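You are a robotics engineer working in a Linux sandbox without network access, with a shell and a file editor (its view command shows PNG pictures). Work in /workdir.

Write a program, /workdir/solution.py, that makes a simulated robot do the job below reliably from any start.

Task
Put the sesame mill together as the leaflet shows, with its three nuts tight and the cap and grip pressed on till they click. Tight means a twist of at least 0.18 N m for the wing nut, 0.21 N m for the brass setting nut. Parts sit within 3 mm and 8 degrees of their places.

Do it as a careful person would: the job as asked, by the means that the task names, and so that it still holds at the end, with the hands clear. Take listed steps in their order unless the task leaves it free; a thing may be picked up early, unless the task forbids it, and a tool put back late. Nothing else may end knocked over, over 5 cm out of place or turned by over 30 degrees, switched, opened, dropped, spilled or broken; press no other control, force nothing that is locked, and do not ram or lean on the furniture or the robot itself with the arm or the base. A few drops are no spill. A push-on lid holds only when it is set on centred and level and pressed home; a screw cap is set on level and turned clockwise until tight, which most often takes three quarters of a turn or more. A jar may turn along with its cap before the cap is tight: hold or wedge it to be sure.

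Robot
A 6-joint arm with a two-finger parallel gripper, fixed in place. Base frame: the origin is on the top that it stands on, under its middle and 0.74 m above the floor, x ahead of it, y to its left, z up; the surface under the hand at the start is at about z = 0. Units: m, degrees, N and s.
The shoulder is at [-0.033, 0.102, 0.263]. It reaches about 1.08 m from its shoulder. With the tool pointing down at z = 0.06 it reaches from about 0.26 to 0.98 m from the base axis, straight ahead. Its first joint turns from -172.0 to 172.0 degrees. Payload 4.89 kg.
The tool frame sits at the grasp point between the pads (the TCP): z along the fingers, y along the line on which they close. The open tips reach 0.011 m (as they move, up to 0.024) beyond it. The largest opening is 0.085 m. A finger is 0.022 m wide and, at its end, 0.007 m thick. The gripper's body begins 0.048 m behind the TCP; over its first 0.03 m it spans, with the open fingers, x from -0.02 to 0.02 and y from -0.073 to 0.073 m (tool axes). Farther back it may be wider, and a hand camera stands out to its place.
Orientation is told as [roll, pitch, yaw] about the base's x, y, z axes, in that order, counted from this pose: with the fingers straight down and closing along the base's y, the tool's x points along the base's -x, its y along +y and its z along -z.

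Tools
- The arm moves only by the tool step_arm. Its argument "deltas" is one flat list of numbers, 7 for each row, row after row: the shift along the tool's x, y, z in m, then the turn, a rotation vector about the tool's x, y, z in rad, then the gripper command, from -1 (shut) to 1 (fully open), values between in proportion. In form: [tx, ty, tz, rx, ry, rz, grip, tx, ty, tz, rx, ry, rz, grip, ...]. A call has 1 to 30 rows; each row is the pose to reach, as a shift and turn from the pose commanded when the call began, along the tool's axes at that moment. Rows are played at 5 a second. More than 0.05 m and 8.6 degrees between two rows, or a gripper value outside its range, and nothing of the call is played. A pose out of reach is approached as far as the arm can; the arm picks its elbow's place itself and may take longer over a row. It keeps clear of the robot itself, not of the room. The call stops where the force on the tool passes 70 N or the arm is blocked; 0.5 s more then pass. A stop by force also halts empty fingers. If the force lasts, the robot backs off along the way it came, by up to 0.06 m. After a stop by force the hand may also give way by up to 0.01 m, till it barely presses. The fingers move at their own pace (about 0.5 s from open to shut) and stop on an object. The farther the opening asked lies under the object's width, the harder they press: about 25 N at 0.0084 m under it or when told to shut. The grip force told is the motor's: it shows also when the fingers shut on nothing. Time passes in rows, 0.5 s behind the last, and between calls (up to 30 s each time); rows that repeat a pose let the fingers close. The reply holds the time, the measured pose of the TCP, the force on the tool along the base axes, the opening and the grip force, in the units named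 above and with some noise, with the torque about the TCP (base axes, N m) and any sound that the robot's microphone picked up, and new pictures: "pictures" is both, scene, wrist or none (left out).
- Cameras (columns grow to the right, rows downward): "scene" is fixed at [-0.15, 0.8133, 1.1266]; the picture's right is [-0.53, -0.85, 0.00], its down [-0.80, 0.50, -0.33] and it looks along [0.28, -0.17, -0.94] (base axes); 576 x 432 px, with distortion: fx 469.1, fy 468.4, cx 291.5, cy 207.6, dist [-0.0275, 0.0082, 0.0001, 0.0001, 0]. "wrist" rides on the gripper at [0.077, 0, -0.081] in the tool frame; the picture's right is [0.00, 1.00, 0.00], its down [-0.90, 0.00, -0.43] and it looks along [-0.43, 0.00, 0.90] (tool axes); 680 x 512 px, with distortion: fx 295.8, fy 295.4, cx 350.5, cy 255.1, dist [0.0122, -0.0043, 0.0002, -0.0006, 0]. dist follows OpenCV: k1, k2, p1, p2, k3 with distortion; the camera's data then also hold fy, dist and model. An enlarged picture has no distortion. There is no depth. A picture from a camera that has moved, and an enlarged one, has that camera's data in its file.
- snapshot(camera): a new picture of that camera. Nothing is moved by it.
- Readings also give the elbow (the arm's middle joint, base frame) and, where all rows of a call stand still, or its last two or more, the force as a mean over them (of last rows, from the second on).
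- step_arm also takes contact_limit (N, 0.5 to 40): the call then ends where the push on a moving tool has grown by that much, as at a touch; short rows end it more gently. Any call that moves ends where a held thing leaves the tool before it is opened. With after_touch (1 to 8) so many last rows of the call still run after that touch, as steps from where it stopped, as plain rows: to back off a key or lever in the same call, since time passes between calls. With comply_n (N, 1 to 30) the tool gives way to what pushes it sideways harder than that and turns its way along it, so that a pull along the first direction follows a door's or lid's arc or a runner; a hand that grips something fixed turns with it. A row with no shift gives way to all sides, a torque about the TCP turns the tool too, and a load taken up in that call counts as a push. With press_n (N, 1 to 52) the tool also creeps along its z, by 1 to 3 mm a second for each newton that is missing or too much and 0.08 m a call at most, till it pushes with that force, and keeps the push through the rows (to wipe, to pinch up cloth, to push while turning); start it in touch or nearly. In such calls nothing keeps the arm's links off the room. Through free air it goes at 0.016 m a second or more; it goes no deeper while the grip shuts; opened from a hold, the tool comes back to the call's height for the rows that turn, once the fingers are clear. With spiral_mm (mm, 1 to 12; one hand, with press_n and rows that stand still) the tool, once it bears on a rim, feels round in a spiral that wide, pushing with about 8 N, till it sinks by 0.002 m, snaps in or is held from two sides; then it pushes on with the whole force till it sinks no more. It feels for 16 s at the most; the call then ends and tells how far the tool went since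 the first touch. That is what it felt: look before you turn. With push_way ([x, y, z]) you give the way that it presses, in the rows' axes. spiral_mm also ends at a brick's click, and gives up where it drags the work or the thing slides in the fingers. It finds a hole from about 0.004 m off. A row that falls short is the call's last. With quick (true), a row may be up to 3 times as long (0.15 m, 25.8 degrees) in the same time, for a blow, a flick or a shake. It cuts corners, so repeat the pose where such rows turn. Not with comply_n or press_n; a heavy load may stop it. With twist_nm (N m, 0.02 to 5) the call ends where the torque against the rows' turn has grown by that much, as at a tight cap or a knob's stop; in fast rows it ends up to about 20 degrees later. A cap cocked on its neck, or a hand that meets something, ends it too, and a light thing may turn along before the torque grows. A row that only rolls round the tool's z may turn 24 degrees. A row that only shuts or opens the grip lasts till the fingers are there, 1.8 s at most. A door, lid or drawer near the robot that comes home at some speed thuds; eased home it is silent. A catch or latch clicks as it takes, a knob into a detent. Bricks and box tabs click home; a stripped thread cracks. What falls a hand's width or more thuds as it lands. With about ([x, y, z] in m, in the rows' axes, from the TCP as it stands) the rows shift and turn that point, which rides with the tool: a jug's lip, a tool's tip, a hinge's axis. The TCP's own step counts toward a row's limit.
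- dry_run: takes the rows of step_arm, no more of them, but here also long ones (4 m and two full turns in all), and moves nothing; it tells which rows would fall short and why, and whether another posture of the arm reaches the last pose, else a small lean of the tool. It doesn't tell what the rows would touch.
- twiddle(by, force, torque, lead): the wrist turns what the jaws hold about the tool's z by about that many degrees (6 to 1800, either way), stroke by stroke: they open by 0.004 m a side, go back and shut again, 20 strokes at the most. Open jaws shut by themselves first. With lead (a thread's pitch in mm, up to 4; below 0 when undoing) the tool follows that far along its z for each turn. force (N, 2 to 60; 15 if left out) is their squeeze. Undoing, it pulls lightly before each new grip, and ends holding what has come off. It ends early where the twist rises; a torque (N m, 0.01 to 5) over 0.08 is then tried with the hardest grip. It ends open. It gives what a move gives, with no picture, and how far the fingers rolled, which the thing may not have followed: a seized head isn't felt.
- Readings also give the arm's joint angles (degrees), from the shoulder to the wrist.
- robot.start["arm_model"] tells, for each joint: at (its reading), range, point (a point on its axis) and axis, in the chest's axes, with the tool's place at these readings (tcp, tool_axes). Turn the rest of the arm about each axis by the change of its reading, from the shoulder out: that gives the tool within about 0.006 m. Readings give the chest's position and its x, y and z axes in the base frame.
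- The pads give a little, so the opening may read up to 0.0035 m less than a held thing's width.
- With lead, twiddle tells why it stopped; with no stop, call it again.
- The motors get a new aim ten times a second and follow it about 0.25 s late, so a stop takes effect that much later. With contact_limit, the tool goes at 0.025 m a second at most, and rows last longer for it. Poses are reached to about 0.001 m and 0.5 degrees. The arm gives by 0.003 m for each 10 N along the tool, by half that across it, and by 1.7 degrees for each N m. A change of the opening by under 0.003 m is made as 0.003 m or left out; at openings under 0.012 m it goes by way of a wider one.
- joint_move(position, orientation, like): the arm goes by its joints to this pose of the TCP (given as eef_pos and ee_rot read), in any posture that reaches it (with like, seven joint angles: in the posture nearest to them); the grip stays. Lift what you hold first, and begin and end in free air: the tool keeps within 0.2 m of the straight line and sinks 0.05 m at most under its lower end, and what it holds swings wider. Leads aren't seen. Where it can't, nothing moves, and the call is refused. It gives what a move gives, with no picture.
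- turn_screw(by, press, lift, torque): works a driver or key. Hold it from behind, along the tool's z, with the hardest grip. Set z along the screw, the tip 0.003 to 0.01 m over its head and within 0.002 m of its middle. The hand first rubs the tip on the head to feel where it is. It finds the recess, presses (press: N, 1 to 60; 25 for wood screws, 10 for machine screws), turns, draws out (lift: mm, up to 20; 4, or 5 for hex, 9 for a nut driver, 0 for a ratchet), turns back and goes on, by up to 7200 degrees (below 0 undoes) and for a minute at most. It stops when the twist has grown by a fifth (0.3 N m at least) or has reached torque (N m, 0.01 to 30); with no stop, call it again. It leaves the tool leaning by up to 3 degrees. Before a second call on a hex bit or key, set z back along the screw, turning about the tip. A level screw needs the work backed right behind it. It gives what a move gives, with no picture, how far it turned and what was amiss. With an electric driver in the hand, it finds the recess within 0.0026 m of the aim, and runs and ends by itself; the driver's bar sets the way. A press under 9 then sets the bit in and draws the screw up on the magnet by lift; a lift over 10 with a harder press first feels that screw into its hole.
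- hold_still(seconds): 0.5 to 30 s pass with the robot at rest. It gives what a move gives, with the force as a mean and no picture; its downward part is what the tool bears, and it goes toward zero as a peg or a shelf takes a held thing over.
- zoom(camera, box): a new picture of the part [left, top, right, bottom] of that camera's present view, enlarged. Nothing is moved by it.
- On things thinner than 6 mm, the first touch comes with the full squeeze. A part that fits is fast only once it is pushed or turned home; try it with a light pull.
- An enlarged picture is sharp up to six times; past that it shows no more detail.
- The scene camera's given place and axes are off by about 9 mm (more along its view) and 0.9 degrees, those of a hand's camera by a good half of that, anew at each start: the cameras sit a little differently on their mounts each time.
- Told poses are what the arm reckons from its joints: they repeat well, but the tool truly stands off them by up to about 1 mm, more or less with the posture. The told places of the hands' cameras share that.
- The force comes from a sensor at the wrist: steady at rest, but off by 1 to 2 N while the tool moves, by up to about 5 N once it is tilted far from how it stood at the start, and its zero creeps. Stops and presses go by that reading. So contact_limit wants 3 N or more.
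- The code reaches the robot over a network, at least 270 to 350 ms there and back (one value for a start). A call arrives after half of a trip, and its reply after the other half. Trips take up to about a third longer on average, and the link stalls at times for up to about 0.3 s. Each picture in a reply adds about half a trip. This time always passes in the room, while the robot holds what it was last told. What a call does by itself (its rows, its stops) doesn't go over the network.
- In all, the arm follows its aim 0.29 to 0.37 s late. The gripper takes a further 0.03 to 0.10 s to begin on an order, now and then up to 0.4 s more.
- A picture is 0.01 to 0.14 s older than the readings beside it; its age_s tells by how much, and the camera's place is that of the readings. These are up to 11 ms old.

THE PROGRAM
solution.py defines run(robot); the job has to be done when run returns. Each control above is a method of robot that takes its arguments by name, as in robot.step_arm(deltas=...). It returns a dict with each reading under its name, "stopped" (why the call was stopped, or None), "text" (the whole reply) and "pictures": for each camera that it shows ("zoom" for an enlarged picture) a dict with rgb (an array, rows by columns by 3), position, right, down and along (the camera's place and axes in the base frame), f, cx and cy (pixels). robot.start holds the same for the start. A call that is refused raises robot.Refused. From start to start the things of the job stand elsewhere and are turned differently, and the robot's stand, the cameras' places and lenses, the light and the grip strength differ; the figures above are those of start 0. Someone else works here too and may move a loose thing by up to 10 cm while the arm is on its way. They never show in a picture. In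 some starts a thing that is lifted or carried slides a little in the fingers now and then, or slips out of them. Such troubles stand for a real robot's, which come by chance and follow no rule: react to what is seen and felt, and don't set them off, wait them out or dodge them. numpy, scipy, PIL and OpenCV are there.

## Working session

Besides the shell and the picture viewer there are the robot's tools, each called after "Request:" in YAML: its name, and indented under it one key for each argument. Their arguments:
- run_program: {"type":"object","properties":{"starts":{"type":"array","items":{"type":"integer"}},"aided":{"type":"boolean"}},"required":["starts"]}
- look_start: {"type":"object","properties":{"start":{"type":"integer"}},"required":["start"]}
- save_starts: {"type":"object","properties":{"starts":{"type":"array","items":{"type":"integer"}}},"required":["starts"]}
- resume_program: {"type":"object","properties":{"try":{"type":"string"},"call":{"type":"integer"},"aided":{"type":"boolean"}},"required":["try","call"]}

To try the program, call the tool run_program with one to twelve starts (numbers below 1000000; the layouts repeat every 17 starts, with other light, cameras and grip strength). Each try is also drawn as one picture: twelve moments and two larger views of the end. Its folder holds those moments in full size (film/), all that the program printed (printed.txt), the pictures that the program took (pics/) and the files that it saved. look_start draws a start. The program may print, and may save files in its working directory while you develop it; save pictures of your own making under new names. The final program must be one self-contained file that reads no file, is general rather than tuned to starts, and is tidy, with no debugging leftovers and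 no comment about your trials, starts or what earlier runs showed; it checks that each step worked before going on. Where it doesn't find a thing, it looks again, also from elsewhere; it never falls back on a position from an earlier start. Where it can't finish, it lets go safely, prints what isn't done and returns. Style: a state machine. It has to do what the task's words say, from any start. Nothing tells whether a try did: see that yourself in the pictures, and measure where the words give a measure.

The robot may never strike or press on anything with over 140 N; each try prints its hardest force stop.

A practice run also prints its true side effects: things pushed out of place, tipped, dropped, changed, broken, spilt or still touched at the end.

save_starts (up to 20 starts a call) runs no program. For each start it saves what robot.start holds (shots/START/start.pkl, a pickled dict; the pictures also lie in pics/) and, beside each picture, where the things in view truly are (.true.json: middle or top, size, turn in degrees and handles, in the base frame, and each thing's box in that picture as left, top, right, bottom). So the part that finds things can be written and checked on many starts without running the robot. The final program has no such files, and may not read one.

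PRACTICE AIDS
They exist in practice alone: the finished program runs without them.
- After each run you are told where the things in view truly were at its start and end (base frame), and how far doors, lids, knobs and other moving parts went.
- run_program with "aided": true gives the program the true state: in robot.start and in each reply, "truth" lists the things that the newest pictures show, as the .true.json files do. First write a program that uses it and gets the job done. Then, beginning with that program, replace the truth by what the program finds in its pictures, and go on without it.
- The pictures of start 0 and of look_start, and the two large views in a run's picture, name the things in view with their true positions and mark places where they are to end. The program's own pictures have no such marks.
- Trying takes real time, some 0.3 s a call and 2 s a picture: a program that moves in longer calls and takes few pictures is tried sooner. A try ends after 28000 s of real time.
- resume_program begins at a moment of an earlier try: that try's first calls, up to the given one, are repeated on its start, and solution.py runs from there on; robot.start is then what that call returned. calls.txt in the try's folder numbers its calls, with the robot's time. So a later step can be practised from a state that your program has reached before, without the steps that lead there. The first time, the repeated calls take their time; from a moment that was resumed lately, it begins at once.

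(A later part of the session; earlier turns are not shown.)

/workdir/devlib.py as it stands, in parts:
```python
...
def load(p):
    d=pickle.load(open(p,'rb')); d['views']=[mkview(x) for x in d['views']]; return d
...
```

```bash
cd /workdir && cat src/f_hand.py src/g_fit.py
```

```text
# ---------------------------------------------------------------- picking and placing

def twins(pose, period):
    """The poses in which a part with this period looks the same as in this one."""
    return [pose @ turn(z=angle) for angle in range(0, 360, period or 15)]


def best_seat(seats, held, gap, cloud):
    """Of these poses for a held part, the one that leaves the hand most room, and that room."""
    tools = [seat @ inverse(held) for seat in seats]
    rooms = [room(tool, gap, cloud) for tool in tools]
    best = np.argmax([min(free, 8) - abs(posture(tool)[1]) / 200 for free, tool in zip(rooms, tools)])
    return seats[best], rooms[best]


def approach(tool):
    """Poses from over a hold down to it; the last stretch runs in the plane of the pads."""
    back = UP - tool[2, 1] * tool[:3, 1]
    near = shift(*(back / length(back) * (15 + 10 * abs(tool[2, 1])))) @ tool
    return [raised(near, HOVER - 15), near, tool]


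def above_floor(part, holds):
    """Those of the holds in which the hand stays over what the part lies on."""
    floor = part.foot() + 0.4
    return [hold for hold in holds if carry(part.pose @ hold.tool, hold.corners())[:, 2].min() > floor]


# Directions, in the tool frame, that may point up when a part is set down.
SLANTS = np.array([(turn(y=-lean) @ turn(x=side))[:3, 2] * -1
                   for lean in range(-35, 71, 5) for side in range(-50, 51, 10)])


def landing(part, hold):
    """The pose over the origin in which a part in this hold is best let go, and what that costs.

    It should be as upright as it can, yet not have far to fall when the hand is just clear of the table.
    """
    held = inverse(hold.tool)
    ups = np.vstack([held[:3, 2], SLANTS])
    ups = ups[ups[:, 2] < -0.33]
    foot = (carry(held, part.shape.cloud) @ ups.T).min(0)
    lowest = np.minimum(foot, (hold.corners() @ ups.T).min(0) - 1)
    costs = np.degrees(np.arccos(np.clip(ups @ held[:3, 2], -1, 1))) / 6 + (foot - lowest) / 3 + 2 * ups[:, 2]
    best = costs.argmin()
    tool = shift(z=-lowest[best])
    tool[:3, :3] = Rotation.align_vectors([UP], [ups[best]])[0].as_matrix()
    return shift(*-part.middle(tool @ held)[:2]) @ tool @ held, costs[best]


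class Hand:
    """Takes parts up and brings them to their places."""

    def __init__(self, arm, bench):
        self.arm, self.bench = arm, bench
        self.hold = self.held = None  # how the part is gripped, and its pose in the tool frame

    def way_to(self, goal):
        level = self.hold is not None and abs(goal[2, 2] - self.arm.aim[2, 2]) < 0.05
        return way(self.arm.aim, goal, level)

    def travel(self, goal, **options):
        self.arm.sync()
        self.arm.go(*self.way_to(goal), rest=2, **options)

    def can_reach(self, tool):
        return self.arm.can_go(*self.way_to(approach(tool)[0]), tool)

    def plan_hold(self, part, seats):
        """The best hold for taking the part up and setting it on one of seats(hold); None if there is none."""
        cloud, ranked = self.bench.cloud(but=part), []
        for hold in above_floor(part, part.holds):
            tool = part.pose @ hold.tool
            free = room(tool, hold.opening, cloud)
            if free > 0.5:
                ranked.append((hold.cost - min(free, 12) + abs(posture(tool)[1]) / 100, hold))
        for _, hold in sorted(ranked, key=lambda entry: entry[0]):
            if (best_seat(seats(hold), inverse(hold.tool), hold.opening, cloud)[1] > 0.5
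                    and self.can_reach(part.pose @ hold.tool)):
                return hold
        return None

    def plan_shift(self, part):
        """The best hold for standing the part upright, or more nearly so, on a free place; None if there is none."""
        cloud, own = self.bench.cloud(but=part), carry(part.pose, part.shape.cloud)
        holds = [hold for hold in above_floor(part, part.pinch_holds())
                 if clearance(part.pose @ hold.tool, hold.width + 3, own) > 0.5
                 and all(clearance(tool, hold.opening, own) > 2 for tool in approach(part.pose @ hold.tool)[1:])]
        holds += above_floor(part, part.holds) if tilt_of(part.pose) < 20 or part.kind == 'hopper' else []
        for hold in sorted(holds, key=lambda hold: hold.cost + landing(part, hold)[1]):
            if room(part.pose @ hold.tool, hold.opening, cloud) > 1 and self.can_reach(part.pose @ hold.tool):
                return hold
        return None

    def hover(self, part, hold):
        self.travel(approach(part.pose @ hold.tool)[0], opening=hold.opening)

    def grasp(self, part, hold):
        """Comes down from over the part, and shuts the fingers on it."""
        arm = self.arm
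        arm.move(*approach(part.pose @ hold.tool), step=8, contact_limit=7, rest=2)
        if length((arm.aim - part.pose @ hold.tool)[:3, 3]) > 1.5:
            raise Setback(f'the fingers met something beside the {part.name}')
        self.hold, self.held = hold, inverse(arm.pose) @ part.pose
        self.held[1, 3] = inverse(hold.tool)[1, 3]
        arm.set_opening(SHUT)
        if not self.holding():
            raise Setback(f'the {part.name} is not between the pads')

    def lift(self, part):
        loose = raised(self.arm.aim, 4)
        clear = shift(*self.bench.way_out(part)) @ loose
        self.arm.go(loose, clear, raised(clear, 12), step=8)

    def holding(self):
        return self.hold is not None and self.hold.width - 2.5 < self.arm.gap < self.hold.width + 2

    def inspect(self, part):
        """Looks how the part sits between the pads; tells whether it still sits as it was taken."""
        view = self.arm.look(part.middle(self.arm.pose @ self.held), part.radius + 8)
        pose, across = view.tool @ self.held, view.tool[:3, 1]
        along = np.cross(across, UP)
        along /= length(along)
        pivot = carry(view.tool, (0, 0, tip_reach(self.hold.width) - 4))

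        def model(n):
            tilted = shift(*pivot) @ turn(*(across * n[3] + UP * n[4])) @ shift(*-pivot)
            return shift(*(along * n[0] + across * n[1] + UP * n[2])) @ tilted @ pose, None

        numbers, share = refine([view], part.shape, model, (1.0, 0.3, 0.1, 0.3, 1.0 if part.shape.period else 0.01))
        DEBUG('inspect', part, view, pose, model(numbers)[0], numbers, share)
        self.held = inverse(view.tool) @ model(numbers)[0]
        return share > part.least_share and abs(numbers[0]) < (2.5 if part.kind == 'hopper' else 1.2)

    def bring(self, part, goal):
        """Carries the part to this pose in free air."""
        self.travel(goal @ inverse(self.held))
        if not (self.holding() and self.inspect(part)):
            raise Setback(f'the {part.name} has moved in the fingers')
        self.arm.land(goal @ inverse(self.held))

    def height_over(self, seat):
        return (self.arm.pose @ self.held)[2, 3] - seat[2, 3]

    def lower(self, seat, limit=10):
        """Lowers the held part toward seat till it bears; tells how far over seat it then is."""
        self.arm.move(raised(self.arm.aim, -self.height_over(seat) - 2.5), step=5, contact_limit=limit, rest=1)
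        return self.height_over(seat)

    def insert(self, part, seat):
        """Lowers the held part onto seat; where it bears on a rim, it feels round for the way in."""
        arm = self.arm
        for twist in (0, 4, -8, 4):
            if self.lower(seat) < 2:
                return
            if twist and part.shape.period:
                axis = shift(*seat[:3, 3])
                arm.move(axis @ turn(z=twist) @ inverse(axis) @ raised(arm.aim, 1), rest=1)
            arm.play([arm.aim] * 2, press_n=8, spiral_mm=3, push_way=(-arm.aim[2, :3]).tolist())
            DEBUG_NOTE('spiral', part.name, round(self.height_over(seat), 1), arm.reply['text'])
        if self.lower(seat) > 2:
            raise Setback(f'the {part.name} does not go down')

    def release(self, part, height):
        """Lets go and rises till the TCP is this high."""
        part.pose = self.arm.pose @ self.held
        self.arm.set_opening(self.hold.opening)
        self.hold = self.held = None
        away = approach(self.arm.aim)[1]
        self.arm.go(away, step=8)
        self.arm.go(within_reach(raised(away, max(height - away[2, 3], 0))), step=25)

    def free_places(self, part, pose, cloud):
        """The pose moved to places on the table, the clearest first, and turned as the part will be in the mill."""
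        mill, period = self.bench.mill, part.shape.period or 15
        places = [carry(mill, (x, y, 0)) for x in range(-200, 41, 30) for y in range(-280, 241, 30)]
        places.sort(key=lambda place: length((place - self.arm.pose[:3, 3])[:2]) / 20
                    - min(length(cloud[:, :2] - place[:2]).min() - part.radius, 70))
        yaws = sorted(range(0, 360, 15), key=lambda yaw: abs(wrap(yaw + yaw_of(pose) - yaw_of(mill @ part.seat), period)))
        return [upright(*place[:2], 0, yaw) @ pose for place in places[:30] for yaw in yaws]

    def set_down(self, part):
        """Lets go of the held part on a free place of the table, as nearly upright as the hold allows."""
        arm, hold, cloud = self.arm, self.hold, self.bench.cloud(but=part)
        for pose in self.free_places(part, landing(part, hold)[0], cloud):
            tool = pose @ hold.tool
            if abs(posture(tool)[1]) < 130 and room(tool, hold.opening, cloud) > 8 and self.can_reach(tool):
                self.travel(raised(tool, 25))
                arm.move(raised(tool, -1), step=5, contact_limit=5, rest=1)
                self.release(part, 120)
                return
        raise Setback('there is no free place to set it down')


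# ---------------------------------------------------------------- fastening

FIRM_TWIST = 0.26  # N m; more than either kind of nut has to have


def slide_in(hand, seat):
    """Sets the held drawer on the plate and slides it in as far as seat."""
    arm, start = hand.arm, hand.arm.pose @ hand.held
    arm.move(raised(arm.aim, 0.5 - hand.height_over(seat)), step=5, contact_limit=7, rest=1)
    if not arm.move(shift(*(seat - start)[:2, 3]) @ arm.aim, step=5, contact_limit=9, rest=1):
        raise Setback('the drawer does not enter its slot')
    hand.lower(seat, 5)


def push_home(hand, drawer):
    """Pushes the drawer to its stop, with a finger on either side of its handle."""
    arm, mill = hand.arm, hand.bench.mill

    def behind(x):
        return mill @ shift(x - 58.3, 0, PLATE_TOP + 17) @ FINGERS_DOWN @ turn(y=-20) @ shift(z=-tip_reach(22))

    start = behind((inverse(mill) @ drawer.pose)[0, 3] - 10)
    hand.travel(raised(start, 50), opening=22)
    if not arm.move(start, step=6, contact_limit=7):
        raise Setback('the fingers met something behind the drawer')
    arm.move(behind(6), step=5, contact_limit=12)
    arm.go(behind(-30), raised(behind(-30), 60), step=15)


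def screw(hand, nut, seat):
    """Runs a nut down its thread stroke by stroke, and tightens it; tells whether it is tight."""
    arm, thread, winged = hand.arm, nut.thread, nut.kind == 'wing nut'
    width, foot, yaw = nut.holds[0].width, max(nut.pose[2, 3], seat[2, 3]), yaw_of(nut.pose)
    lean, stroke = (7, 180) if winged else (0, 300)  # leaning keeps the knuckles off the axle

    def stand(yaw):
        toward_axle = bearing((hand.bench.mill - seat)[:3, 3])
        return hand_at((*seat[:2, 3], foot + 7), yaw, lean, toward_axle) @ shift(z=4 - tip_reach(width))

    def wound_back():
        """The place to grip from which the wrist has far to roll; a wing nut is taken between its wings."""
        if winged:
            return min(stand(yaw), stand(yaw + 180), key=lambda tool: abs(posture(tool)[1] + 75))
        return stand(posture(stand(0))[0] + 152)

    def roll(by, per_row, **options):
        parts = np.linspace(0, 1, int(np.ceil(by / per_row)) + 1)[1:]
        return arm.play([arm.aim @ shift(z=thread.pitch * by * part / 360) @ turn(z=by * part)
                         for part in (*parts, 1)], **options)

    def grip():
        """Takes the nut, and tells the twist that the hand reads when it is free."""
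        arm.sync()
        arm.move(wound_back(), step=7, contact_limit=8, rest=1)
        idle = arm.twist
        arm.set_opening(SHUT)
        if abs(arm.gap - width) > 2.5:
            raise Setback(f'the {nut.name} is not between the pads')
        return idle

    def let_go():
        arm.set_opening(width + 10)
        lift = 20 * winged
        arm.go(raised(arm.aim, lift), raised(wound_back(), lift), rest=1)

    def tighten(idle):
        """Turns on in small steps till the twist is reached, or it proves that the nut still runs free."""
        twists = [0.0]
        while max(twists) < thread.tight and len(twists) < (37 if max(twists) > 0.1 else 11):
            roll(3, 3)
            twists.append(arm.twist - idle)
        DEBUG_NOTE('tighten', nut.name, _, round(foot, 1), np.round(twists, 2), arm.gap)
        return max(twists)

    hand.travel(raised(wound_back(), 25), opening=width + 10)
    snug, twist = False, 0.0
    for _ in range(int((nut.travel + 3) / thread.pitch * 2) + 8):
        idle, begun = grip(), posture(arm.pose)[1]
        if snug:
            snug, twist = False, tighten(idle)
        else:
            per_row = 12 if foot > seat[2, 3] + 1.5 else 7
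            snug = not roll(min(stroke, 29 * per_row, ROLL_LIMIT - 3 - begun), per_row, twist_nm=0.09)
        foot = max(foot - thread.pitch * (posture(arm.pose)[1] - begun) / 360, seat[2, 3])
        yaw = yaw_of(arm.pose @ FINGERS_DOWN)
        if twist > FIRM_TWIST:
            break
        let_go()
    arm.set_opening(width + 12)
    arm.go(raised(arm.aim, 30), step=10)
    return twist > FIRM_TWIST


def press(hand, part, seat):
    """Presses on a part with the shut fingertips, harder and harder till it clicks or the push is at its limit."""
    arm, clicks = hand.arm, hand.arm.clicks
    top = part.pose[2, 3] + part.height
    over = hand_at((*seat[:2, 3], top + 6), yaw_of(hand.bench.mill)) @ shift(z=-tip_reach(SHUT))
    hand.travel(over, opening=SHUT)
    idle = arm.force[2]
    arm.move(raised(over, seat[2, 3] + part.height - top - 12), step=3, contact_limit=4)
    for _ in range(20):
        if arm.force[2] - idle > 52 or arm.clicks > clicks:
            break
        arm.play([raised(arm.aim, -2)] * 2)
    DEBUG_NOTE('press', part.name, round(arm.force[2] - idle), arm.clicks - clicks, round(arm.pose[2, 3] - tip_reach(0), 1))
    arm.go(raised(over, 20), step=8)
```

```bash
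cd /workdir && cat src/h_job.py dev_base.py dev_turn.py sub.py jt.py
```

```text
# ---------------------------------------------------------------- the job

class Job:
    """The state machine: each state is a method that returns the next state, or None at the end."""

    MOST_STEPS = 50  # for one part

    def __init__(self, robot):
        self.refusal = robot.Refused
        self.arm = Arm(robot)
        self.bench = Bench(self.arm, leaflet_order())
        self.hand = Hand(self.arm, self.bench)
        self.part = self.bench.parts[0]
        self.last_seen, self.clicks = None, 0

    def run(self, state=None):
        state = state or self.find_mill
        while state is not None:
            DEBUG_STATE(self, state)
            try:
                state = state()
            except (Setback, self.refusal) as setback:
                print(f'{self.part.name}: {setback}')
                state = self.recover
            self.part.steps += 1
            if self.part.steps > self.MOST_STEPS:
                state = self.give_up()

    def seat(self, part):
        """Where the part belongs; the crank follows the runner's hexagon, and the grip the crank's pin."""
        seat, poses = self.bench.mill @ part.seat, {other.kind: other.pose for other in self.bench.parts}
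        if part.kind == 'crank':
            return seat @ turn(z=wrap(yaw_of(inverse(seat) @ poses['runner']), 60))
        if part.kind == 'grip':
            return upright(*(self.bench.mill[:3, 3] + heading(yaw_of(poses['crank'])) * CRANK_THROW)[:2], seat[2, 3])
        return seat

    def drop_offs(self, hold):
        """The poses in which the hand may let go of the part, if it has it in this hold."""
        part = self.part
        if part.kind == 'drawer':
            return [self.seat(part) @ shift(x=-74 - hold.tool[0, 3])]
        return twins(raised(self.seat(part), part.travel), 0 if part.thread else part.shape.period)

    def find_mill(self):
        self.bench.find_mill()
        return self.survey

    def survey(self):
        self.bench.survey()
        return self.choose

    def choose(self):
        waiting = [part for part in self.bench.parts if not part.done]
        if not waiting:
            return self.finish
        self.part, self.last_seen, self.clicks = waiting[0], None, self.arm.clicks
        if self.part.kind == 'grip':
            return self.measure_crank
        return self.find if self.part.pose is None else self.take

    def measure_crank(self):
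        """The crank droops till its nut is tight, so its pin is measured only now, from above."""
        bench = self.bench
        crank = next(part for part in bench.parts if part.kind == 'crank')
        seat, yaw = bench.mill @ crank.seat, yaw_of(bench.mill)
        self.hand.travel(hand_at(carry(bench.mill, (0, -45, 235)), yaw), opening=FULL_OPENING)
        view = self.arm.look(crank.middle(seat), crank.radius + 8)
        pose, share = fit([view], crank.shape, seat, 1, 30, bench.solids(but=crank))
        DEBUG('crank', crank, view, seat, pose, np.r_[(pose - seat)[:3, 3], yaw_of(inverse(seat) @ pose)], share)
        if share > 0.4:
            crank.pose = pose
        return self.find if self.part.pose is None else self.take

    def find(self):
        """Looks for the part round its last known place, then on its seat, then on the whole table."""
        part, bench = self.part, self.bench
        part.pose, part.mounted, seat = None, False, self.seat(part)
        by_its_seat = self.last_seen is not None and length((self.last_seen - seat[:3, 3])[:2]) < 60
        if self.last_seen is not None and not by_its_seat:
            bench.search(part, self.last_seen)
        if part.pose is None and bench.off_seat(part, seat) is not None:
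            part.mounted = True
            return self.check
        if by_its_seat:
            bench.search(part, self.last_seen)
        if part.pose is None:
            bench.hunt(part, bench.survey(yaw=(40, -40, 90, 0, -90)[part.steps % 5]), bench.mill[:3, 3], 600)
        if part.pose is None:
            raise Setback('it is not to be seen')
        return self.take

    def take(self):
        part, hand = self.part, self.hand
        self.last_seen = part.middle()
        hold = hand.plan_hold(part, self.drop_offs) if tilt_of(part.pose) < 20 else None
        if hold is None:
            return self.stand_up
        hand.hover(part, hold)
        if not self.bench.confirm(part):
            raise Setback('it is no longer where it was')
        hand.grasp(part, hold)
        hand.lift(part)
        return self.put

    def stand_up(self):
        """Moves a part that has fallen over, or that can't be taken for its seat where it is, to a free place."""
        part, hand = self.part, self.hand
        hold = hand.plan_shift(part)
        if hold is None:
            raise Setback('the fingers have no room round it')
        hand.hover(part, hold)
        hand.grasp(part, hold)
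        hand.lift(part)
        hand.set_down(part)
        self.last_seen = part.middle()
        return self.find

    def put(self):
        part, hand = self.part, self.hand
        seat, _ = best_seat(self.drop_offs(hand.hold), hand.held, hand.hold.opening, self.bench.cloud(but=part))
        if part.kind == 'drawer':
            hand.bring(part, self.seat(part) @ shift(-106, 0, 20))
            slide_in(hand, seat)
        else:
            hand.bring(part, raised(seat, part.entry + 5 - seat[2, 3]))
            hand.insert(part, seat)
        part.mounted = True
        hand.release(part, 215)
        return self.push if part.kind == 'drawer' else self.check

    def check(self):
        """Looks at the part in the mill, and goes on to what it still needs."""
        part, seat = self.part, self.seat(self.part)
        off = self.bench.off_seat(part, seat)
        if off is None:
            part.mounted, self.last_seen = False, seat[:3, 3]
            raise Setback('it is not in its place')
        if part.kind == 'drawer' and off > 2:
            return self.push
        if off < part.travel + 3 and not part.fastened:
            return self.tighten if part.thread else self.press_on
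        if off > 3 or part.kind == 'disc' and abs(wrap(yaw_of(inverse(seat) @ part.pose), 180)) > 5:
            return self.reseat
        part.done = True
        return self.choose

    def reseat(self):
        """Takes hold of a part that hangs over its seat or stands askew on it, and lowers it again."""
        part, hand = self.part, self.hand
        seat = min(self.drop_offs(part.holds[0]), key=lambda seat: length(turn_vector(inverse(seat) @ part.pose)))
        hold = hand.plan_hold(part, lambda hold: [seat])
        if hold is None:
            raise Setback('the fingers have no room round it')
        hand.hover(part, hold)
        hand.grasp(part, hold)
        over = raised(seat, part.pose[2, 3] + 1.5 - seat[2, 3])
        self.arm.move(over @ inverse(hand.held), step=3, contact_limit=10, rest=1)
        hand.insert(part, seat)
        hand.release(part, 215)
        return self.check

    def push(self):
        push_home(self.hand, self.part)
        return self.check

    def tighten(self):
        part = self.part
        part.fastened = screw(self.hand, part, self.seat(part))
        if not part.fastened:
            raise Setback('it is not tight yet')
        return self.check

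    def press_on(self):
        part = self.part
        press(self.hand, part, self.seat(part))
        part.fastened = self.arm.clicks > self.clicks
        if not part.fastened:
            raise Setback('it has not clicked')
        return self.check

    def free_hand(self):
        """Lets go of a held part where it is safe, and lifts the hand clear."""
        part, hand, arm = self.part, self.hand, self.arm
        arm.wait()
        if hand.holding():
            now = arm.pose @ hand.held
            if now[2, 3] < part.entry - 6 and apart(now, self.seat(part)) < 5:
                part.mounted = True
                hand.release(part, 215)
            else:
                hand.set_down(part)
                self.last_seen = part.middle()
        else:
            if hand.hold is not None:
                self.last_seen, hand.hold = arm.pose[:3, 3], None
            arm.set_opening(min(max(arm.opening, arm.gap + 10), FULL_OPENING))
            arm.move(raised(arm.aim, 15), step=8)
        arm.move(self.bench.rise(), step=25)

    def recover(self):
        self.free_hand()
        if self.bench.table_tint is None:
            return self.find_mill
        return self.check if self.part.mounted else self.find

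    def give_up(self):
        try:
            self.free_hand()
        except (Setback, self.refusal) as setback:
            print(f'The hand could not be cleared: {setback}')
        print('Not done:', ', '.join(part.name for part in self.bench.parts if not part.done))

    def finish(self):
        self.arm.move(self.bench.rise(300), opening=FULL_OPENING)
        print('The mill is together.')


def run(robot):
    Job(robot).run()

import pickle, time, os, json
np.set_printoptions(suppress=True,precision=2,linewidth=250)
KIND={'meal drawer':'drawer','short brass bush':'bush','lower grinding disc':'disc','mill runner':'runner','mill housing':'housing','white spacer':'spacer','wing nut':'wing nut','steel hopper':'hopper','mill crank':'crank','blue collar':'collar','brass setting nut':'nut','axle cap':'cap','crank grip':'grip'}
def true_pose(t):
    k=KIND[t['name']]; c=np.array(t['centre'])*1000; p=upright(c[0],c[1],0,t['yaw'])
    if k=='drawer': p=p@turn(z=90)@shift(x=12)
    if k=='crank': p=p@shift(x=-34.3)
    return k,p
def vdump(v): return dict(rgb=cv2.imencode('.png',v.rgb)[1],gap=v.gap,mount=v.mount,focal=v.focal,centre=v.centre,tool=v.tool)
LOG=[]; RB=[None]; LF=open('log.txt','w')
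def log(*a): print(RB[0].n if RB[0] else '',*a,file=LF,flush=True)
def overlay(view,shape,poses):
    im=view.rgb[...,::-1].copy()
    for po,col in zip(poses,((0,255,255),(255,0,255))):
        p,n=view.edges(shape,po)
        for q in view.project(carry(po,p)): cv2.circle(im,(int(round(q[0])),int(round(q[1]))),1,col,-1)
    return im
def tr(kind):
    return ['%s t%s y%s z%s'%(np.round(np.multiply(t['centre'],1000)).astype(int),t['tilt'],t['yaw'],t['foot_top_z']) for t in RB[0].last if KIND.get(t['name'])==kind]
def DEBUG(tag,part,view,before,after,numbers,share):
    log(' ',tag,part.name,np.round(numbers,2),round(share,2),*(['| est',np.round(part.middle(after),1),'true',*tr(part.kind)] if RB[0].last else []))
    name='d%03d_%s_%s'%(RB[0].n,tag,part.kind.replace(' ',''))
    cv2.imwrite(name+'.jpg',overlay(view,part.shape,(before,after)))
    pickle.dump(dict(view=vdump(view),kind=part.kind,before=before,after=after,tag=tag,truth=RB[0].last,share=share,numbers=numbers),open(name+'.pkl','wb'))
def DEBUG_FOUND(part,found): log('  found',part.name,' '.join('%.2f/%.2f'%(m.merit,m.share)+str(np.round(part.middle(m.pose)))+'t%.0f'%tilt_of(m.pose) for m in found[:3]))
def extra(text): return [l[:200] for l in text.split('\n') if l.split(':')[0] not in ('time','eef_pos','ee_rot','contact_force','torque','finger_gap','gripper_force','joint angles','elbow','chest position','chest axes','mean force') and not l.startswith('joints allow')]
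def DEBUG_NOTE(*a): log(' ',*[extra(x) if isinstance(x,str) and 'eef_pos' in x else x for x in a])
def DEBUG_STATE(job,state):
    log('STATE',state.__name__,job.part.name,'t=%.0f'%job.arm.reply['time'])
    rb=job.arm.robot; job.arm.robot=None; ref=job.refusal; job.refusal=None; rep=job.arm.reply; job.arm.reply={k:v for k,v in rep.items() if k!='pictures'}
    strip=lambda o,no=():{k:v for k,v in vars(o).items() if k not in no}
    d=dict(n=rb.n,state=state.__name__,arm=strip(job.arm),bench=strip(job.bench,('arm','parts')),hand=dict(held=job.hand.held,hold=job.hand.hold and tuple(job.hand.hold)),
           parts=[{k:getattr(p,k) for k in('pose','steps','mounted','fastened','done')} for p in job.bench.parts],part=job.bench.parts.index(job.part),job=strip(job,('arm','bench','hand','part','refusal')))
    os.makedirs('st',exist_ok=True); pickle.dump(d,open('st/%d.pkl'%rb.n,'wb')); job.arm.robot=rb; job.refusal=ref; job.arm.reply=rep
class Rb:
    def __init__(s,robot,n=0): s.r=robot; s.n=n; s.last=[]; s.f=open('replies.txt','w'); RB[0]=s; s.Refused=robot.Refused
    def __getattr__(s,name):
        a=getattr(s.r,name)
        if not callable(a): return a
        def f(**k):
            s.n+=1; r=a(**k)
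            s.f.write('%d %s %s\n   %s\n'%(s.n,name,{x:(y if x!='deltas' else len(y)//7) for x,y in k.items()},r['text'].replace('\n',' | ')[:1100])); s.f.flush()
            if r.get('pictures'): s.last=r.get('truth') or []
            for l in extra(r['text']):
                if name!='dry_run' and name!='zoom' and name!='snapshot' and not l.startswith(('stopped in row',)) or ('stopped' in l and 'as much as was asked' not in l and 'torque grew' not in l): log('    >',name,l)
            return r
        return f
_locate=Bench.locate
def keep(self,tag,views,**k): pickle.dump(dict(views=[vdump(v) for v in views],mill=self.mill,tint=self.table_tint,leaflet=self.leaflet,poses=[p.pose for p in self.parts],truth=RB[0].last,**k),open('%s%03d.pkl'%(tag,RB[0].n),'wb'))
def locate(self,views): keep(self,'plan',views); _locate(self,views)
Bench.locate=locate
_near=Bench.matches_near
def near(self,part,views,middle,*a): keep(self,'near',views,name=part.name,middle=middle,args=a); return _near(self,part,views,middle,*a)
Bench.matches_near=near
_print=print
def restore(robot,run,n):
    d=pickle.load(open('/workdir/runs/%s/st/%d.pkl'%(run,n),'rb')); rb=Rb(robot,n)
    job=Job.__new__(Job); job.refusal=robot.Refused; job.arm=Arm.__new__(Arm); vars(job.arm).update(d['arm']); job.arm.robot=rb
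    job.bench=Bench(job.arm,leaflet_order()); vars(job.bench).update(d['bench']); job.hand=Hand(job.arm,job.bench)
    job.hand.held=d['hand']['held']; job.hand.hold=d['hand']['hold'] and Hold(*d['hand']['hold'])
    for p,v in zip(job.bench.parts,d['parts']): vars(p).update(v)
    job.part=job.bench.parts[d['part']]; vars(job).update(d['job'])
    return job,getattr(job,d['state'])
def run(robot):
    Job(Rb(robot)).run()

_landing=landing
def worst(part,hold):
    held=inverse(hold.tool); ups=SLANTS[SLANTS[:,2]<-.33]
    foot=(carry(held,part.shape.cloud)@ups.T).min(0); lowest=np.minimum(foot,(hold.corners()@ups.T).min(0)-1)
    costs=-np.degrees(np.arccos(np.clip(ups@held[:3,2],-1,1)))/6+(foot-lowest)/8
    best=costs.argmin(); tool=shift(z=-lowest[best]+EXTRA); tool[:3,:3]=Rotation.align_vectors([UP],[ups[best]])[0].as_matrix()
    return shift(*-part.middle(tool@held)[:2])@tool@held,costs[best]
_shift=Hand.plan_shift
def plan_shift(self,part):
    h=_shift(self,part)
    if h is not None:
        t=part.pose@h.tool; pose,c=landing(part,h); ang=lambda t:(np.degrees(np.arctan2(t[2,0],-t[2,2])),np.degrees(np.arcsin(t[2,1])))
        log('  SHIFT',part.name,'from t%.0f w%.0f c%.1f pick%.0f,%.0f put%.0f,%.0f tilt%.0f fall%.0f'%(tilt_of(part.pose),h.width,h.cost,*ang(t),*ang(pose@h.tool),tilt_of(pose),carry(pose,part.shape.cloud)[:,2].min()))
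    return h
Hand.plan_shift=plan_shift
def until(job,state,stop,most):
    for n in range(most):
        if state.__name__ in stop: return n
        DEBUG_STATE(job,state)
        try: state=state()
        except (Setback,job.refusal) as e: log('  SETBACK',e); state=job.recover
        job.part.steps+=1
def run(robot):
    global landing,EXTRA
    RNG=np.random.default_rng(int(abs(robot.start['pictures']['wrist']['f'])*1000))
    job=Job(Rb(robot)); job.find_mill(); job.survey(); b=job.bench
    pool=[p for p in b.parts if not p.name.startswith('second') and p.kind!='collar']
    for part in [pool[i] for i in RNG.permutation(len(pool))[:5]]:
        job.part=part; job.last_seen=None; log('CASE',part.name)
        if part.pose is None and until(job,job.find,('take',),5) is None: continue
        landing=worst; ok=True
        for rep in range(1 if part.kind in('bush','spacer','wing nut','runner') else RNG.choice([1,2])):
            EXTRA=RNG.uniform(10,45) if part.kind in('drawer','crank') else RNG.uniform(0,8); job.last_seen=part.middle()
            ok=until(job,job.stand_up,('take',),6) is not None
            if not ok or tilt_of(part.pose)>160: break
        landing=_landing
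        if not ok: log('RESULT',part.name,'lost while tumbling'); job.free_hand(); continue
        t0=tilt_of(part.pose); n=until(job,job.take,('put','check'),22)
        log('RESULT',part.name,'from t%.0f'%t0,'steps',n)
        until(job,job.recover,('take','check'),4)
def sub(f,a,b):
    s=open(f).read(); assert s.count(a)==1,(f,a,s.count(a)); open(f,'w').write(s.replace(a,b))
def between(f,a,b,new):
    s=open(f).read(); i=s.index(a); j=s.index(b,i) if b else len(s); open(f,'w').write(s[:i]+new+s[j:])
A,B,C,D,E,F,G,H=['src/'+n+'.py' for n in 'a_geom b_vision c_arm d_scene e_parts f_hand g_fit h_job'.split()]
import sys,re
L=open(sys.argv[1]+'/replies.txt').read().split('\n'); a,b=int(sys.argv[2]),int(sys.argv[3])
for i in range(0,len(L)-1,2):
    n=int(L[i].split()[0])
    if a<=n<=b:
        f=L[i+1].strip().split(' | '); keep=[x for x in f if x.split(':')[0] in('eef_pos','ee_rot','joint angles','finger_gap') or x.split(':')[0] not in ('time','contact_force','torque','gripper_force','elbow','chest position','chest axes','mean force')]
        print(L[i][:60],'|',' '.join(x.split(': ',1)[-1] if x.split(':')[0] in('eef_pos','ee_rot','joint angles','finger_gap') else x[:170] for x in keep))
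```

```bash
cd /workdir && ls runs | tail -14; for d in runs/027_*; do echo == $d; grep -n "RESULT\|CASE\|force\b.*N\|blocked" $d/log.txt | cut -c1-170 | head -30; done | head -150
```

```text
026_start7
026_start9
027_start0
027_start1
027_start10
027_start11
027_start12
027_start13
027_start2
027_start3
027_start4
027_start6
027_start7
027_start8
== runs/027_start0
16:56 CASE hopper
21:70     > step_arm stopped in row 4: the force on the tool passed its limit at 472 N (the readings are from after the stop); the commanded pose is now the measured one
22:70   SETBACK the arm was stopped on its way: stopped in row 4: the force on the tool passed its limit at 472 N (the readings are from after the stop); the commanded po
26:72     > step_arm stopped in row 1: the force on the tool passed its limit at 114 N (the readings are from after the stop); the commanded pose is now the measured one
28:73     > step_arm stopped in row 2: the force on the tool passed its limit at 148 N (the readings are from after the stop); the commanded pose is now the measured one
30:74     > step_arm stopped in row 2: the arm was blocked (hand on something outside); the commanded pose is now the measured one
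35:75     > step_arm stopped in row 1: the arm was blocked (forearm on something outside); the commanded pose is now the measured one
36:75   SETBACK the arm was stopped on its way: stopped in row 1: the arm was blocked (forearm on something outside); the commanded pose is now the measured one
41:76     > hold_still stopped: the force on the tool passed its limit at 207 N (the readings are from after the stop); the commanded pose is now the measured one
46:77     > step_arm stopped in row 1: the arm was blocked (forearm on something outside); the commanded pose is now the measured one
50:78     > step_arm stopped in row 1: the force on the tool passed its limit at 286 N (the readings are from after the stop); the commanded pose is now the measured one
55:79     > step_arm stopped in row 2: the force on the tool passed its limit at 154 N (the readings are from after the stop); the commanded pose is now the measured one
60:80     > step_arm stopped in row 4: the force on the tool passed its limit at 144 N (the readings are from after the stop); the commanded pose is now the measured one
61:80   SETBACK the arm was stopped on its way: stopped in row 4: the force on the tool passed its limit at 144 N (the readings are from after the stop); the commanded po
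62:80 RESULT hopper lost while tumbling
67:82     > step_arm stopped in row 1: the force on the tool passed its limit at 96 N (the readings are from after the stop); the commanded pose is now the measured one
70:83     > step_arm stopped in row 2: the force on the tool passed its limit at 438 N (the readings are from after the stop); the commanded pose is now the measured one
75:84     > step_arm stopped in row 1: the force on the tool passed its limit at 169 N (the readings are from after the stop); the commanded pose is now the measured one
76:84 CASE lower disc
84:256     > step_arm stopped in row 1: the force on the tool passed its limit at 127 N (the readings are from after the stop); the commanded pose is now the measured one
87:257     > step_arm stopped in row 2: the force on the tool passed its limit at 124 N (the readings are from after the stop); the commanded pose is now the measured one
91:258     > step_arm stopped in row 2: the force on the tool passed its limit at 106 N (the readings are from after the stop); the commanded pose is now the measured one
97:259     > step_arm stopped in row 2: the force on the tool passed its limit at 105 N (the readings are from after the stop); the commanded pose is now the measured one
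98:259   SETBACK the arm was stopped on its way: stopped in row 2: the force on the tool passed its limit at 105 N (the readings are from after the stop); the commanded p
106:261     > step_arm stopped in row 1: the force on the tool passed its limit at 110 N (the readings are from after the stop); the commanded pose is now the measured on
111:262     > step_arm stopped in row 2: the force on the tool passed its limit at 99 N (the readings are from after the stop); the commanded pose is now the measured one
116:263     > step_arm stopped in row 2: the force on the tool passed its limit at 97 N (the readings are from after the stop); the commanded pose is now the measured one
122:264     > step_arm stopped in row 2: the force on the tool passed its limit at 95 N (the readings are from after the stop); the commanded pose is now the measured one
123:264   SETBACK the arm was stopped on its way: stopped in row 2: the force on the tool passed its limit at 95 N (the readings are from after the stop); the commanded p
131:266     > step_arm stopped in row 1: the force on the tool passed its limit at 91 N (the readings are from after the stop); the commanded pose is now the measured one
== runs/027_start1
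16:36 CASE hopper
21:50     > step_arm stopped in row 3: the force on the tool passed its limit at 262 N (the readings are from after the stop); the commanded pose is now the measured one
22:50   SETBACK the arm was stopped on its way: stopped in row 3: the force on the tool passed its limit at 262 N (the readings are from after the stop); the commanded po
26:52     > step_arm stopped in row 1: the force on the tool passed its limit at 131 N (the readings are from after the stop); the commanded pose is now the measured one
28:53     > step_arm stopped in row 2: the force on the tool passed its limit at 90 N (the readings are from after the stop); the commanded pose is now the measured one
31:54     > step_arm stopped in row 2: the arm was blocked (arm near the robot's body); the commanded pose is now the measured one
35:55     > step_arm stopped in row 2: the force on the tool passed its limit at 230 N (the readings are from after the stop); the commanded pose is now the measured one
36:55   SETBACK the arm was stopped on its way: stopped in row 2: the force on the tool passed its limit at 230 N (the readings are from after the stop); the commanded po
41:56     > hold_still stopped: the arm was blocked (forearm on something outside); the commanded pose is now the measured one
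45:57     > step_arm stopped in row 1: the arm was blocked (forearm on something outside); the commanded pose is now the measured one
49:58     > step_arm stopped in row 2: the force on the tool passed its limit at 170 N (the readings are from after the stop); the commanded pose is now the measured one
53:59     > step_arm stopped in row 1: the force on the tool passed its limit at 604 N (the readings are from after the stop); the commanded pose is now the measured one
59:60     > step_arm stopped in row 1: the arm was blocked (forearm on something outside); the commanded pose is now the measured one
60:60   SETBACK the arm was stopped on its way: stopped in row 1: the arm was blocked (forearm on something outside); the commanded pose is now the measured one
61:60 RESULT hopper lost while tumbling
71:63     > step_arm stopped in row 1: the arm was blocked (forearm on something outside); the commanded pose is now the measured one
75:64     > step_arm stopped in row 1: the arm was blocked (forearm on something outside); the commanded pose is now the measured one
76:64 CASE lower disc
89:215     > step_arm stopped in row 2: the arm was blocked (arm near the robot's body); the commanded pose is now the measured one
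92:216     > step_arm stopped in row 1: the arm was blocked (forearm on something outside); the commanded pose is now the measured one
97:217     > step_arm stopped in row 1: the arm was blocked (forearm on something outside); the commanded pose is now the measured one
98:217   SETBACK the arm was stopped on its way: stopped in row 1: the arm was blocked (forearm on something outside); the commanded pose is now the measured one
109:220     > step_arm stopped in row 2: the arm was blocked (arm near the robot's body); the commanded pose is now the measured one
112:221     > step_arm stopped in row 1: the arm was blocked (forearm on something outside); the commanded pose is now the measured one
117:222     > step_arm stopped in row 1: the arm was blocked (forearm on something outside); the commanded pose is now the measured one
118:222   SETBACK the arm was stopped on its way: stopped in row 1: the arm was blocked (forearm on something outside); the commanded pose is now the measured one
129:225     > step_arm stopped in row 2: the arm was blocked (arm near the robot's body); the commanded pose is now the measured one
132:226     > step_arm stopped in row 2: the arm was blocked (arm near the robot's body); the commanded pose is now the measured one
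133:226 RESULT lower disc lost while tumbling
142:230 CASE axle cap
== runs/027_start10
16:36 CASE hopper
21:50     > step_arm stopped in row 4: the force on the tool passed its limit at 467 N (the readings are from after the stop); the commanded pose is now the measured one
22:50   SETBACK the arm was stopped on its way: stopped in row 4: the force on the tool passed its limit at 467 N (the readings are from after the stop); the commanded po
25:51     > hold_still stopped: the force on the tool passed its limit at 89 N (the readings are from after the stop); the commanded pose is now the measured one
27:52     > step_arm stopped in row 1: the force on the tool passed its limit at 117 N (the readings are from after the stop); the commanded pose is now the measured one
29:53     > step_arm stopped in row 2: the force on the tool passed its limit at 125 N (the readings are from after the stop); the commanded pose is now the measured one
31:54     > step_arm stopped in row 3: the force on the tool passed its limit at 149 N (the readings are from after the stop); the commanded pose is now the measured one
36:55     > step_arm stopped in row 1: the force on the tool passed its limit at 112 N (the readings are from after the stop); the commanded pose is now the measured one
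37:55   SETBACK the arm was stopped on its way: stopped in row 1: the force on the tool passed its limit at 112 N (the readings are from after the stop); the commanded po
48:58     > step_arm stopped in row 1: the arm was blocked; the commanded pose is now the measured one
52:59     > step_arm stopped in row 1: the force on the tool passed its limit at 208 N (the readings are from after the stop); the commanded pose is now the measured one
57:60     > step_arm stopped in row 1: the arm was blocked (forearm on something outside); the commanded pose is now the measured one
58:60   SETBACK the arm was stopped on its way: stopped in row 1: the arm was blocked (forearm on something outside); the commanded pose is now the measured one
59:60 RESULT hopper lost while tumbling
66:62     > step_arm stopped in row 1: the arm was blocked (forearm on something outside); the commanded pose is now the measured one
71:63     > step_arm stopped in row 2: the arm was blocked; the commanded pose is now the measured one
74:64     > step_arm stopped in row 2: the force on the tool passed its limit at 123 N (the readings are from after the stop); the commanded pose is now the measured one
75:64 CASE lower disc
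80:66     > joint_move stopped: the arm was blocked (arm near the robot's body); the commanded pose is now the measured one
83:67     > step_arm stopped in row 2: the force on the tool passed its limit at 97 N (the readings are from after the stop); the commanded pose is now the measured one
84:67   SETBACK the arm was stopped on its way: stopped in row 2: the force on the tool passed its limit at 97 N (the readings are from after the stop); the commanded pos
90:69     > step_arm stopped in row 2: the force on the tool passed its limit at 161 N (the readings are from after the stop); the commanded pose is now the measured one
128:81 RESULT lower disc lost while tumbling
139:85 CASE axle cap
185:470 RESULT axle cap lost while tumbling
196:474 CASE brass bush
242:493 RESULT brass bush lost while tumbling
253:497 CASE drawer
299:888 RESULT drawer lost while tumbling
== runs/027_start11
16:36 CASE hopper
23:50     > step_arm stopped in row 1: the force on the tool passed its limit at 473 N (the readings are from after the stop); the commanded pose is now the measured one
24:50   SETBACK the arm was stopped on its way: stopped in row 1: the force on the tool passed its limit at 473 N (the readings are from after the stop); the commanded po
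33:52     > step_arm stopped in row 1: the force on the tool passed its limit at 106 N (the readings are from after the stop); the commanded pose is now the measured one
37:53     > step_arm stopped in row 2: the arm was blocked (forearm on something outside); the commanded pose is now the measured one
40:54     > step_arm stopped in row 1: the force on the tool passed its limit at 294 N (the readings are from after the stop); the commanded pose is now the measured one
45:55     > step_arm stopped in row 1: the arm was blocked (forearm on something outside); the commanded pose is now the measured one
46:55   SETBACK the arm was stopped on its way: stopped in row 1: the arm was blocked (forearm on something outside); the commanded pose is now the measured one
54:57     > step_arm stopped in row 1: the arm was blocked (hand on something outside); the commanded pose is now the measured one
58:58     > step_arm stopped in row 1: the arm was blocked (forearm on something outside); the commanded pose is now the measured one
67:60 RESULT hopper lost while tumbling
76:64 CASE lower disc
92:225     > step_arm stopped in row 2: the arm was blocked (arm near the robot's body); the commanded pose is now the measured one
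93:225   SETBACK the arm was stopped on its way: stopped in row 2: the arm was blocked (arm near the robot's body); the commanded pose is now the measured one
103:229     > step_arm stopped in row 1: the arm was blocked (arm near the robot's body); the commanded pose is now the measured one
108:230     > step_arm stopped in row 2: the arm was blocked (arm near the robot's body); the commanded pose is now the measured one
109:230   SETBACK the arm was stopped on its way: stopped in row 2: the arm was blocked (arm near the robot's body); the commanded pose is now the measured one
119:234 RESULT lower disc lost while tumbling
128:238 CASE axle cap
168:630 RESULT axle cap lost while tumbling
177:634 CASE brass bush
217:1071 RESULT brass bush lost while tumbling
226:1075 CASE drawer
271:1100 RESULT drawer from t0 steps 1
== runs/027_start12
16:36 CASE hopper
22:50     > step_arm stopped in row 1: the force on the tool passed its limit at 242 N (the readings are from after the stop); the commanded pose is now the measured one
23:50   SETBACK the arm was stopped on its way: stopped in row 1: the force on the tool passed its limit at 242 N (the readings are from after the stop); the commanded po
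26:51     > hold_still stopped: the force on the tool passed its limit at 141 N (the readings are from after the stop); the commanded pose is now the measured one
30:52     > step_arm stopped in row 1: the force on the tool passed its limit at 153 N (the readings are from after the stop); the commanded pose is now the measured one
34:53     > step_arm stopped in row 2: the arm was blocked (forearm on something outside); the commanded pose is now the measured one
38:54     > step_arm stopped in row 1: the force on the tool passed its limit at 586 N (the readings are from after the stop); the commanded pose is now the measured one
43:55     > step_arm stopped in row 1: the arm was blocked; the commanded pose is now the measured one
44:55   SETBACK the arm was stopped on its way: stopped in row 1: the arm was blocked; the commanded pose is now the measured one
49:56     > hold_still stopped: the arm was blocked (forearm on something outside); the commanded pose is now the measured one
59:59     > step_arm stopped in row 3: the arm was blocked (arm near the robot's body); the commanded pose is now the measured one
65:60 RESULT hopper lost while tumbling
74:64 CASE lower disc
296:183 RESULT lower disc from t180 steps None
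322:198 CASE axle cap
331:202     > step_arm stopped in row 1: the force on the tool passed its limit at 73 N (the readings are from after the stop); the commanded pose is now the measured one
368:223 RESULT axle cap from t0 steps 1
398:241 CASE brass bush
441:265 RESULT brass bush from t0 steps 1
471:283 CASE drawer
998:626 RESULT drawer from t90 steps None
== runs/027_start13
16:56 CASE hopper
74:168 RESULT hopper from t0 steps None
80:182 CASE lower disc
140:313 RESULT lower disc lost while tumbling
141:317 CASE axle cap
179:428 RESULT axle cap from t90 steps 13
185:446 CASE brass bush
219:542 RESULT brass bush from t90 steps 12
225:560 CASE drawer
234:600 RESULT drawer from t0 steps 1
```

```bash
cd /workdir && python3 - <<'E'
import pickle,glob
s=pickle.load(open(sorted(glob.glob('shots/*/start.pkl'))[0],'rb'))
import json
print(json.dumps(s['arm_model'],default=str))
print(s['joint angles'])
E
```

```text
{"at": [42.23, -12.11, 0.0, 119.33, 107.24, 89.99, 42.09], "range": [[-170.0, 170.0], [-95.0, 112.0], [0.0, 0.0], [2.0, 164.0], [-66.0, 273.0], [-170.0, 170.0], [-175.0, 175.0]], "point": [[0.06, 0.0, 0.0], [-0.0327, 0.1022, 0.0], [-0.0327, 0.1022, 0.0], [-0.0107, -0.0547, 0.4156], [0.2665, 0.1969, 0.2995], [0.1812, 0.291, 0.2995], [0.2552, 0.3582, 0.1996]], "axis": [[0.0, 0.0, 1.0], [-0.6721, 0.7405, 0.0], [0.0, 0.0, 0.0], [-0.6721, 0.7405, 0.0], [0.6721, -0.7405, 0.0], [-0.7405, -0.6721, -0.0004], [0.0002, 0.0004, -1.0]], "slides": [false, false, false, false, false, false, false], "tcp": [0.2553, 0.3583, 0.0575], "tool_axes": [[-1.0, -0.0025, -0.0002], [-0.0024, 1.0, 0.0004], [0.0002, 0.0004, -1.0]]}
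[42.2, -12.1, 0.0, 119.3, 107.2, 90.0, 42.1]
```

```bash
cd /workdir && python3 jt.py runs/027_start1 44 52 | cut -c1-330; echo; python3 jt.py runs/027_start4 1 2000 | grep -B3 "passed its limit" | head -12 | cut -c1-300
```

```text
44 step_arm {'deltas': 17} | [0.1855, 0.709, 0.2495] [-16.5, 56.2, 136.9] 0.0032 [84.8, 48.6, 0.0, 59.3, 81.6, 143.5, -47.5] joints allow a turn about the tool's z of: [220.0, -120.0]
45 step_arm {'deltas': 16} | [0.1885, 0.7733, 0.1132] [64.1, 31.9, -123.9] 0.0032 [86.6, 69.6, 0.0, 43.1, 77.9, 153.2, -107.4] joints allow a turn about the tool's z of: [280.0, -60.0]
46 step_arm {'deltas': 7, 'contact_limit': 5} | [0.1886, 0.7733, 0.0871] [64.1, 31.9, -123.9] 0.0032 [86.6, 71.6, 0.0, 43.0, 79.8, 153.2, -107.4] joints allow a turn about the tool's z of: [280.0, -60.0]
47 step_arm {'deltas': 2} | [0.1886, 0.7732, 0.0871] [64.1, 31.9, -123.9] 0.0159 [86.6, 71.6, 0.0, 43.0, 79.8, 153.2, -107.4] joints allow a turn about the tool's z of: [280.0, -60.0]
48 step_arm {'deltas': 3} | [0.1864, 0.7898, 0.1021] [64.1, 31.8, -123.9] 0.0159 [86.8, 73.8, 0.0, 35.9, 74.6, 153.0, -107.1] joints allow a turn about the tool's z of: [280.0, -60.0]
49 step_arm {'deltas': 1} | [0.1859, 0.7903, 0.12] [64.1, 31.8, -123.9] 0.0159 [86.8, 72.5, 0.0, 35.8, 73.2, 153.0, -107.1] joints allow a turn about the tool's z of: [280.0, -60.0]
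50 step_arm {'deltas': 18} | [0.1766, 0.7014, 0.0424] [77.5, 55.3, -104.7] 0.0041 [89.1, 67.4, 0.0, 75.7, 117.1, 172.1, -98.0] joints allow a turn about the tool's z of: [130.0, -20.0] stops so far: 1, the hardest at 262 N stopped in row 3: the force on the tool passed its limit at 262 N (the readings are from after the stop); t
51 hold_still {'seconds': 0.5} | [0.1786, 0.7012, 0.0381] [73.2, 54.2, -108.6] 0.0035 [88.8, 67.1, 0.0, 76.5, 123.7, 169.6, -104.3] stops so far: 1, the hardest at 262 N
52 step_arm {'deltas': 2} | [0.1858, 0.7037, 0.0311] [67.8, 51.5, -110.8] 0.0148 [88.0, 68.1, 0.0, 78.1, 141.7, 166.3, -121.8] joints allow a turn about the tool's z of: [160.0, -60.0] stops so far: 2, the hardest at 262 N stopped in row 1: the force on the tool passed its limit at 131 N (the readings are from after the stop); t

689 step_arm {'deltas': 2} | [0.2561, 0.3849, 0.0259] [0.0, 0.2, 0.1] 0.0157 [44.8, 26.9, 0.0, 135.5, 162.2, 89.9, 44.8] joints allow a turn about the tool's z of: [130.0, -220.0]
690 step_arm {'deltas': 4} | [0.2563, 0.3847, 0.0416] [0.0, 0.2, 0.1] 0.0157 [44.8, 24.1, 0.0, 135.3, 159.3, 89.9, 44.8] joints allow a turn about the tool's z of: [130.0, -220.0]
691 dry_run {'deltas': 7} | every row is in reach
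692 step_arm {'deltas': 27} | [0.1787, 0.3079, 0.073] [-1.1, 71.3, -61.0] 0.0157 [-6.2, 31.2, 0.0, 156.0, 127.0, 40.2, 24.0] joints allow a turn about the tool's z of: [150.0, -200.0] stops so far: 1, the hardest at 77 N stopped in row 27: the force on the tool passed its limit at 77 N (the readings
693 hold_still {'seconds': 0.5} | [0.1787, 0.3079, 0.073] [-1.1, 71.3, -61.1] 0.0157 [-6.2, 31.3, 0.0, 156.0, 127.0, 40.2, 24.0] stops so far: 1, the hardest at 77 N
694 dry_run {'deltas': 6} | every row is in reach
695 joint_move {'position': [0.17947387523228758, 0.30713591 | [0.1783, 0.3074, 0.0731] [-0.5, 70.5, -60.6] 0.0157 [-6.1, 30.6, 0.0, 156.5, 128.2, 40.4, 24.8] stops so far: 1, the hardest at 77 N
696 step_arm {'deltas': 16} | [0.1782, 0.3076, 0.073] [-1.2, 71.1, -61.1] 0.0157 [-6.1, 31.1, 0.0, 156.1, 127.3, 40.3, 24.2] joints allow a turn about the tool's z of: [150.0, -200.0] stops so far: 2, the hardest at 77 N stopped in row 16: the force on the tool passed its limit at 70 N (the readings
697 hold_still {'seconds': 0.5} | [0.1781, 0.3076, 0.0729] [-1.3, 71.1, -61.1] 0.0157 [-6.1, 31.1, 0.0, 156.1, 127.2, 40.3, 24.2] stops so far: 2, the hardest at 77 N
698 dry_run {'deltas': 6} | every row is in reach
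699 joint_move {'position': [0.17947387523228758, 0.30713591 | [0.1783, 0.3072, 0.0731] [-0.8, 70.5, -60.7] 0.0157 [-6.1, 30.6, 0.0, 156.4, 127.8, 40.5, 24.7] stops so far: 2, the hardest at 77 N
700 step_arm {'deltas': 16} | [0.1794, 0.3074, 0.0731] [-1.6, 70.9, -61.2] 0.0157 [-5.9, 30.8, 0.0, 155.9, 127.0, 40.4, 24.5] joints allow a turn about the tool's z of: [150.0, -200.0] stops so far: 3, the hardest at 77 N stopped in row 16: the force on the tool passed its limit at 70 N (the reading
```

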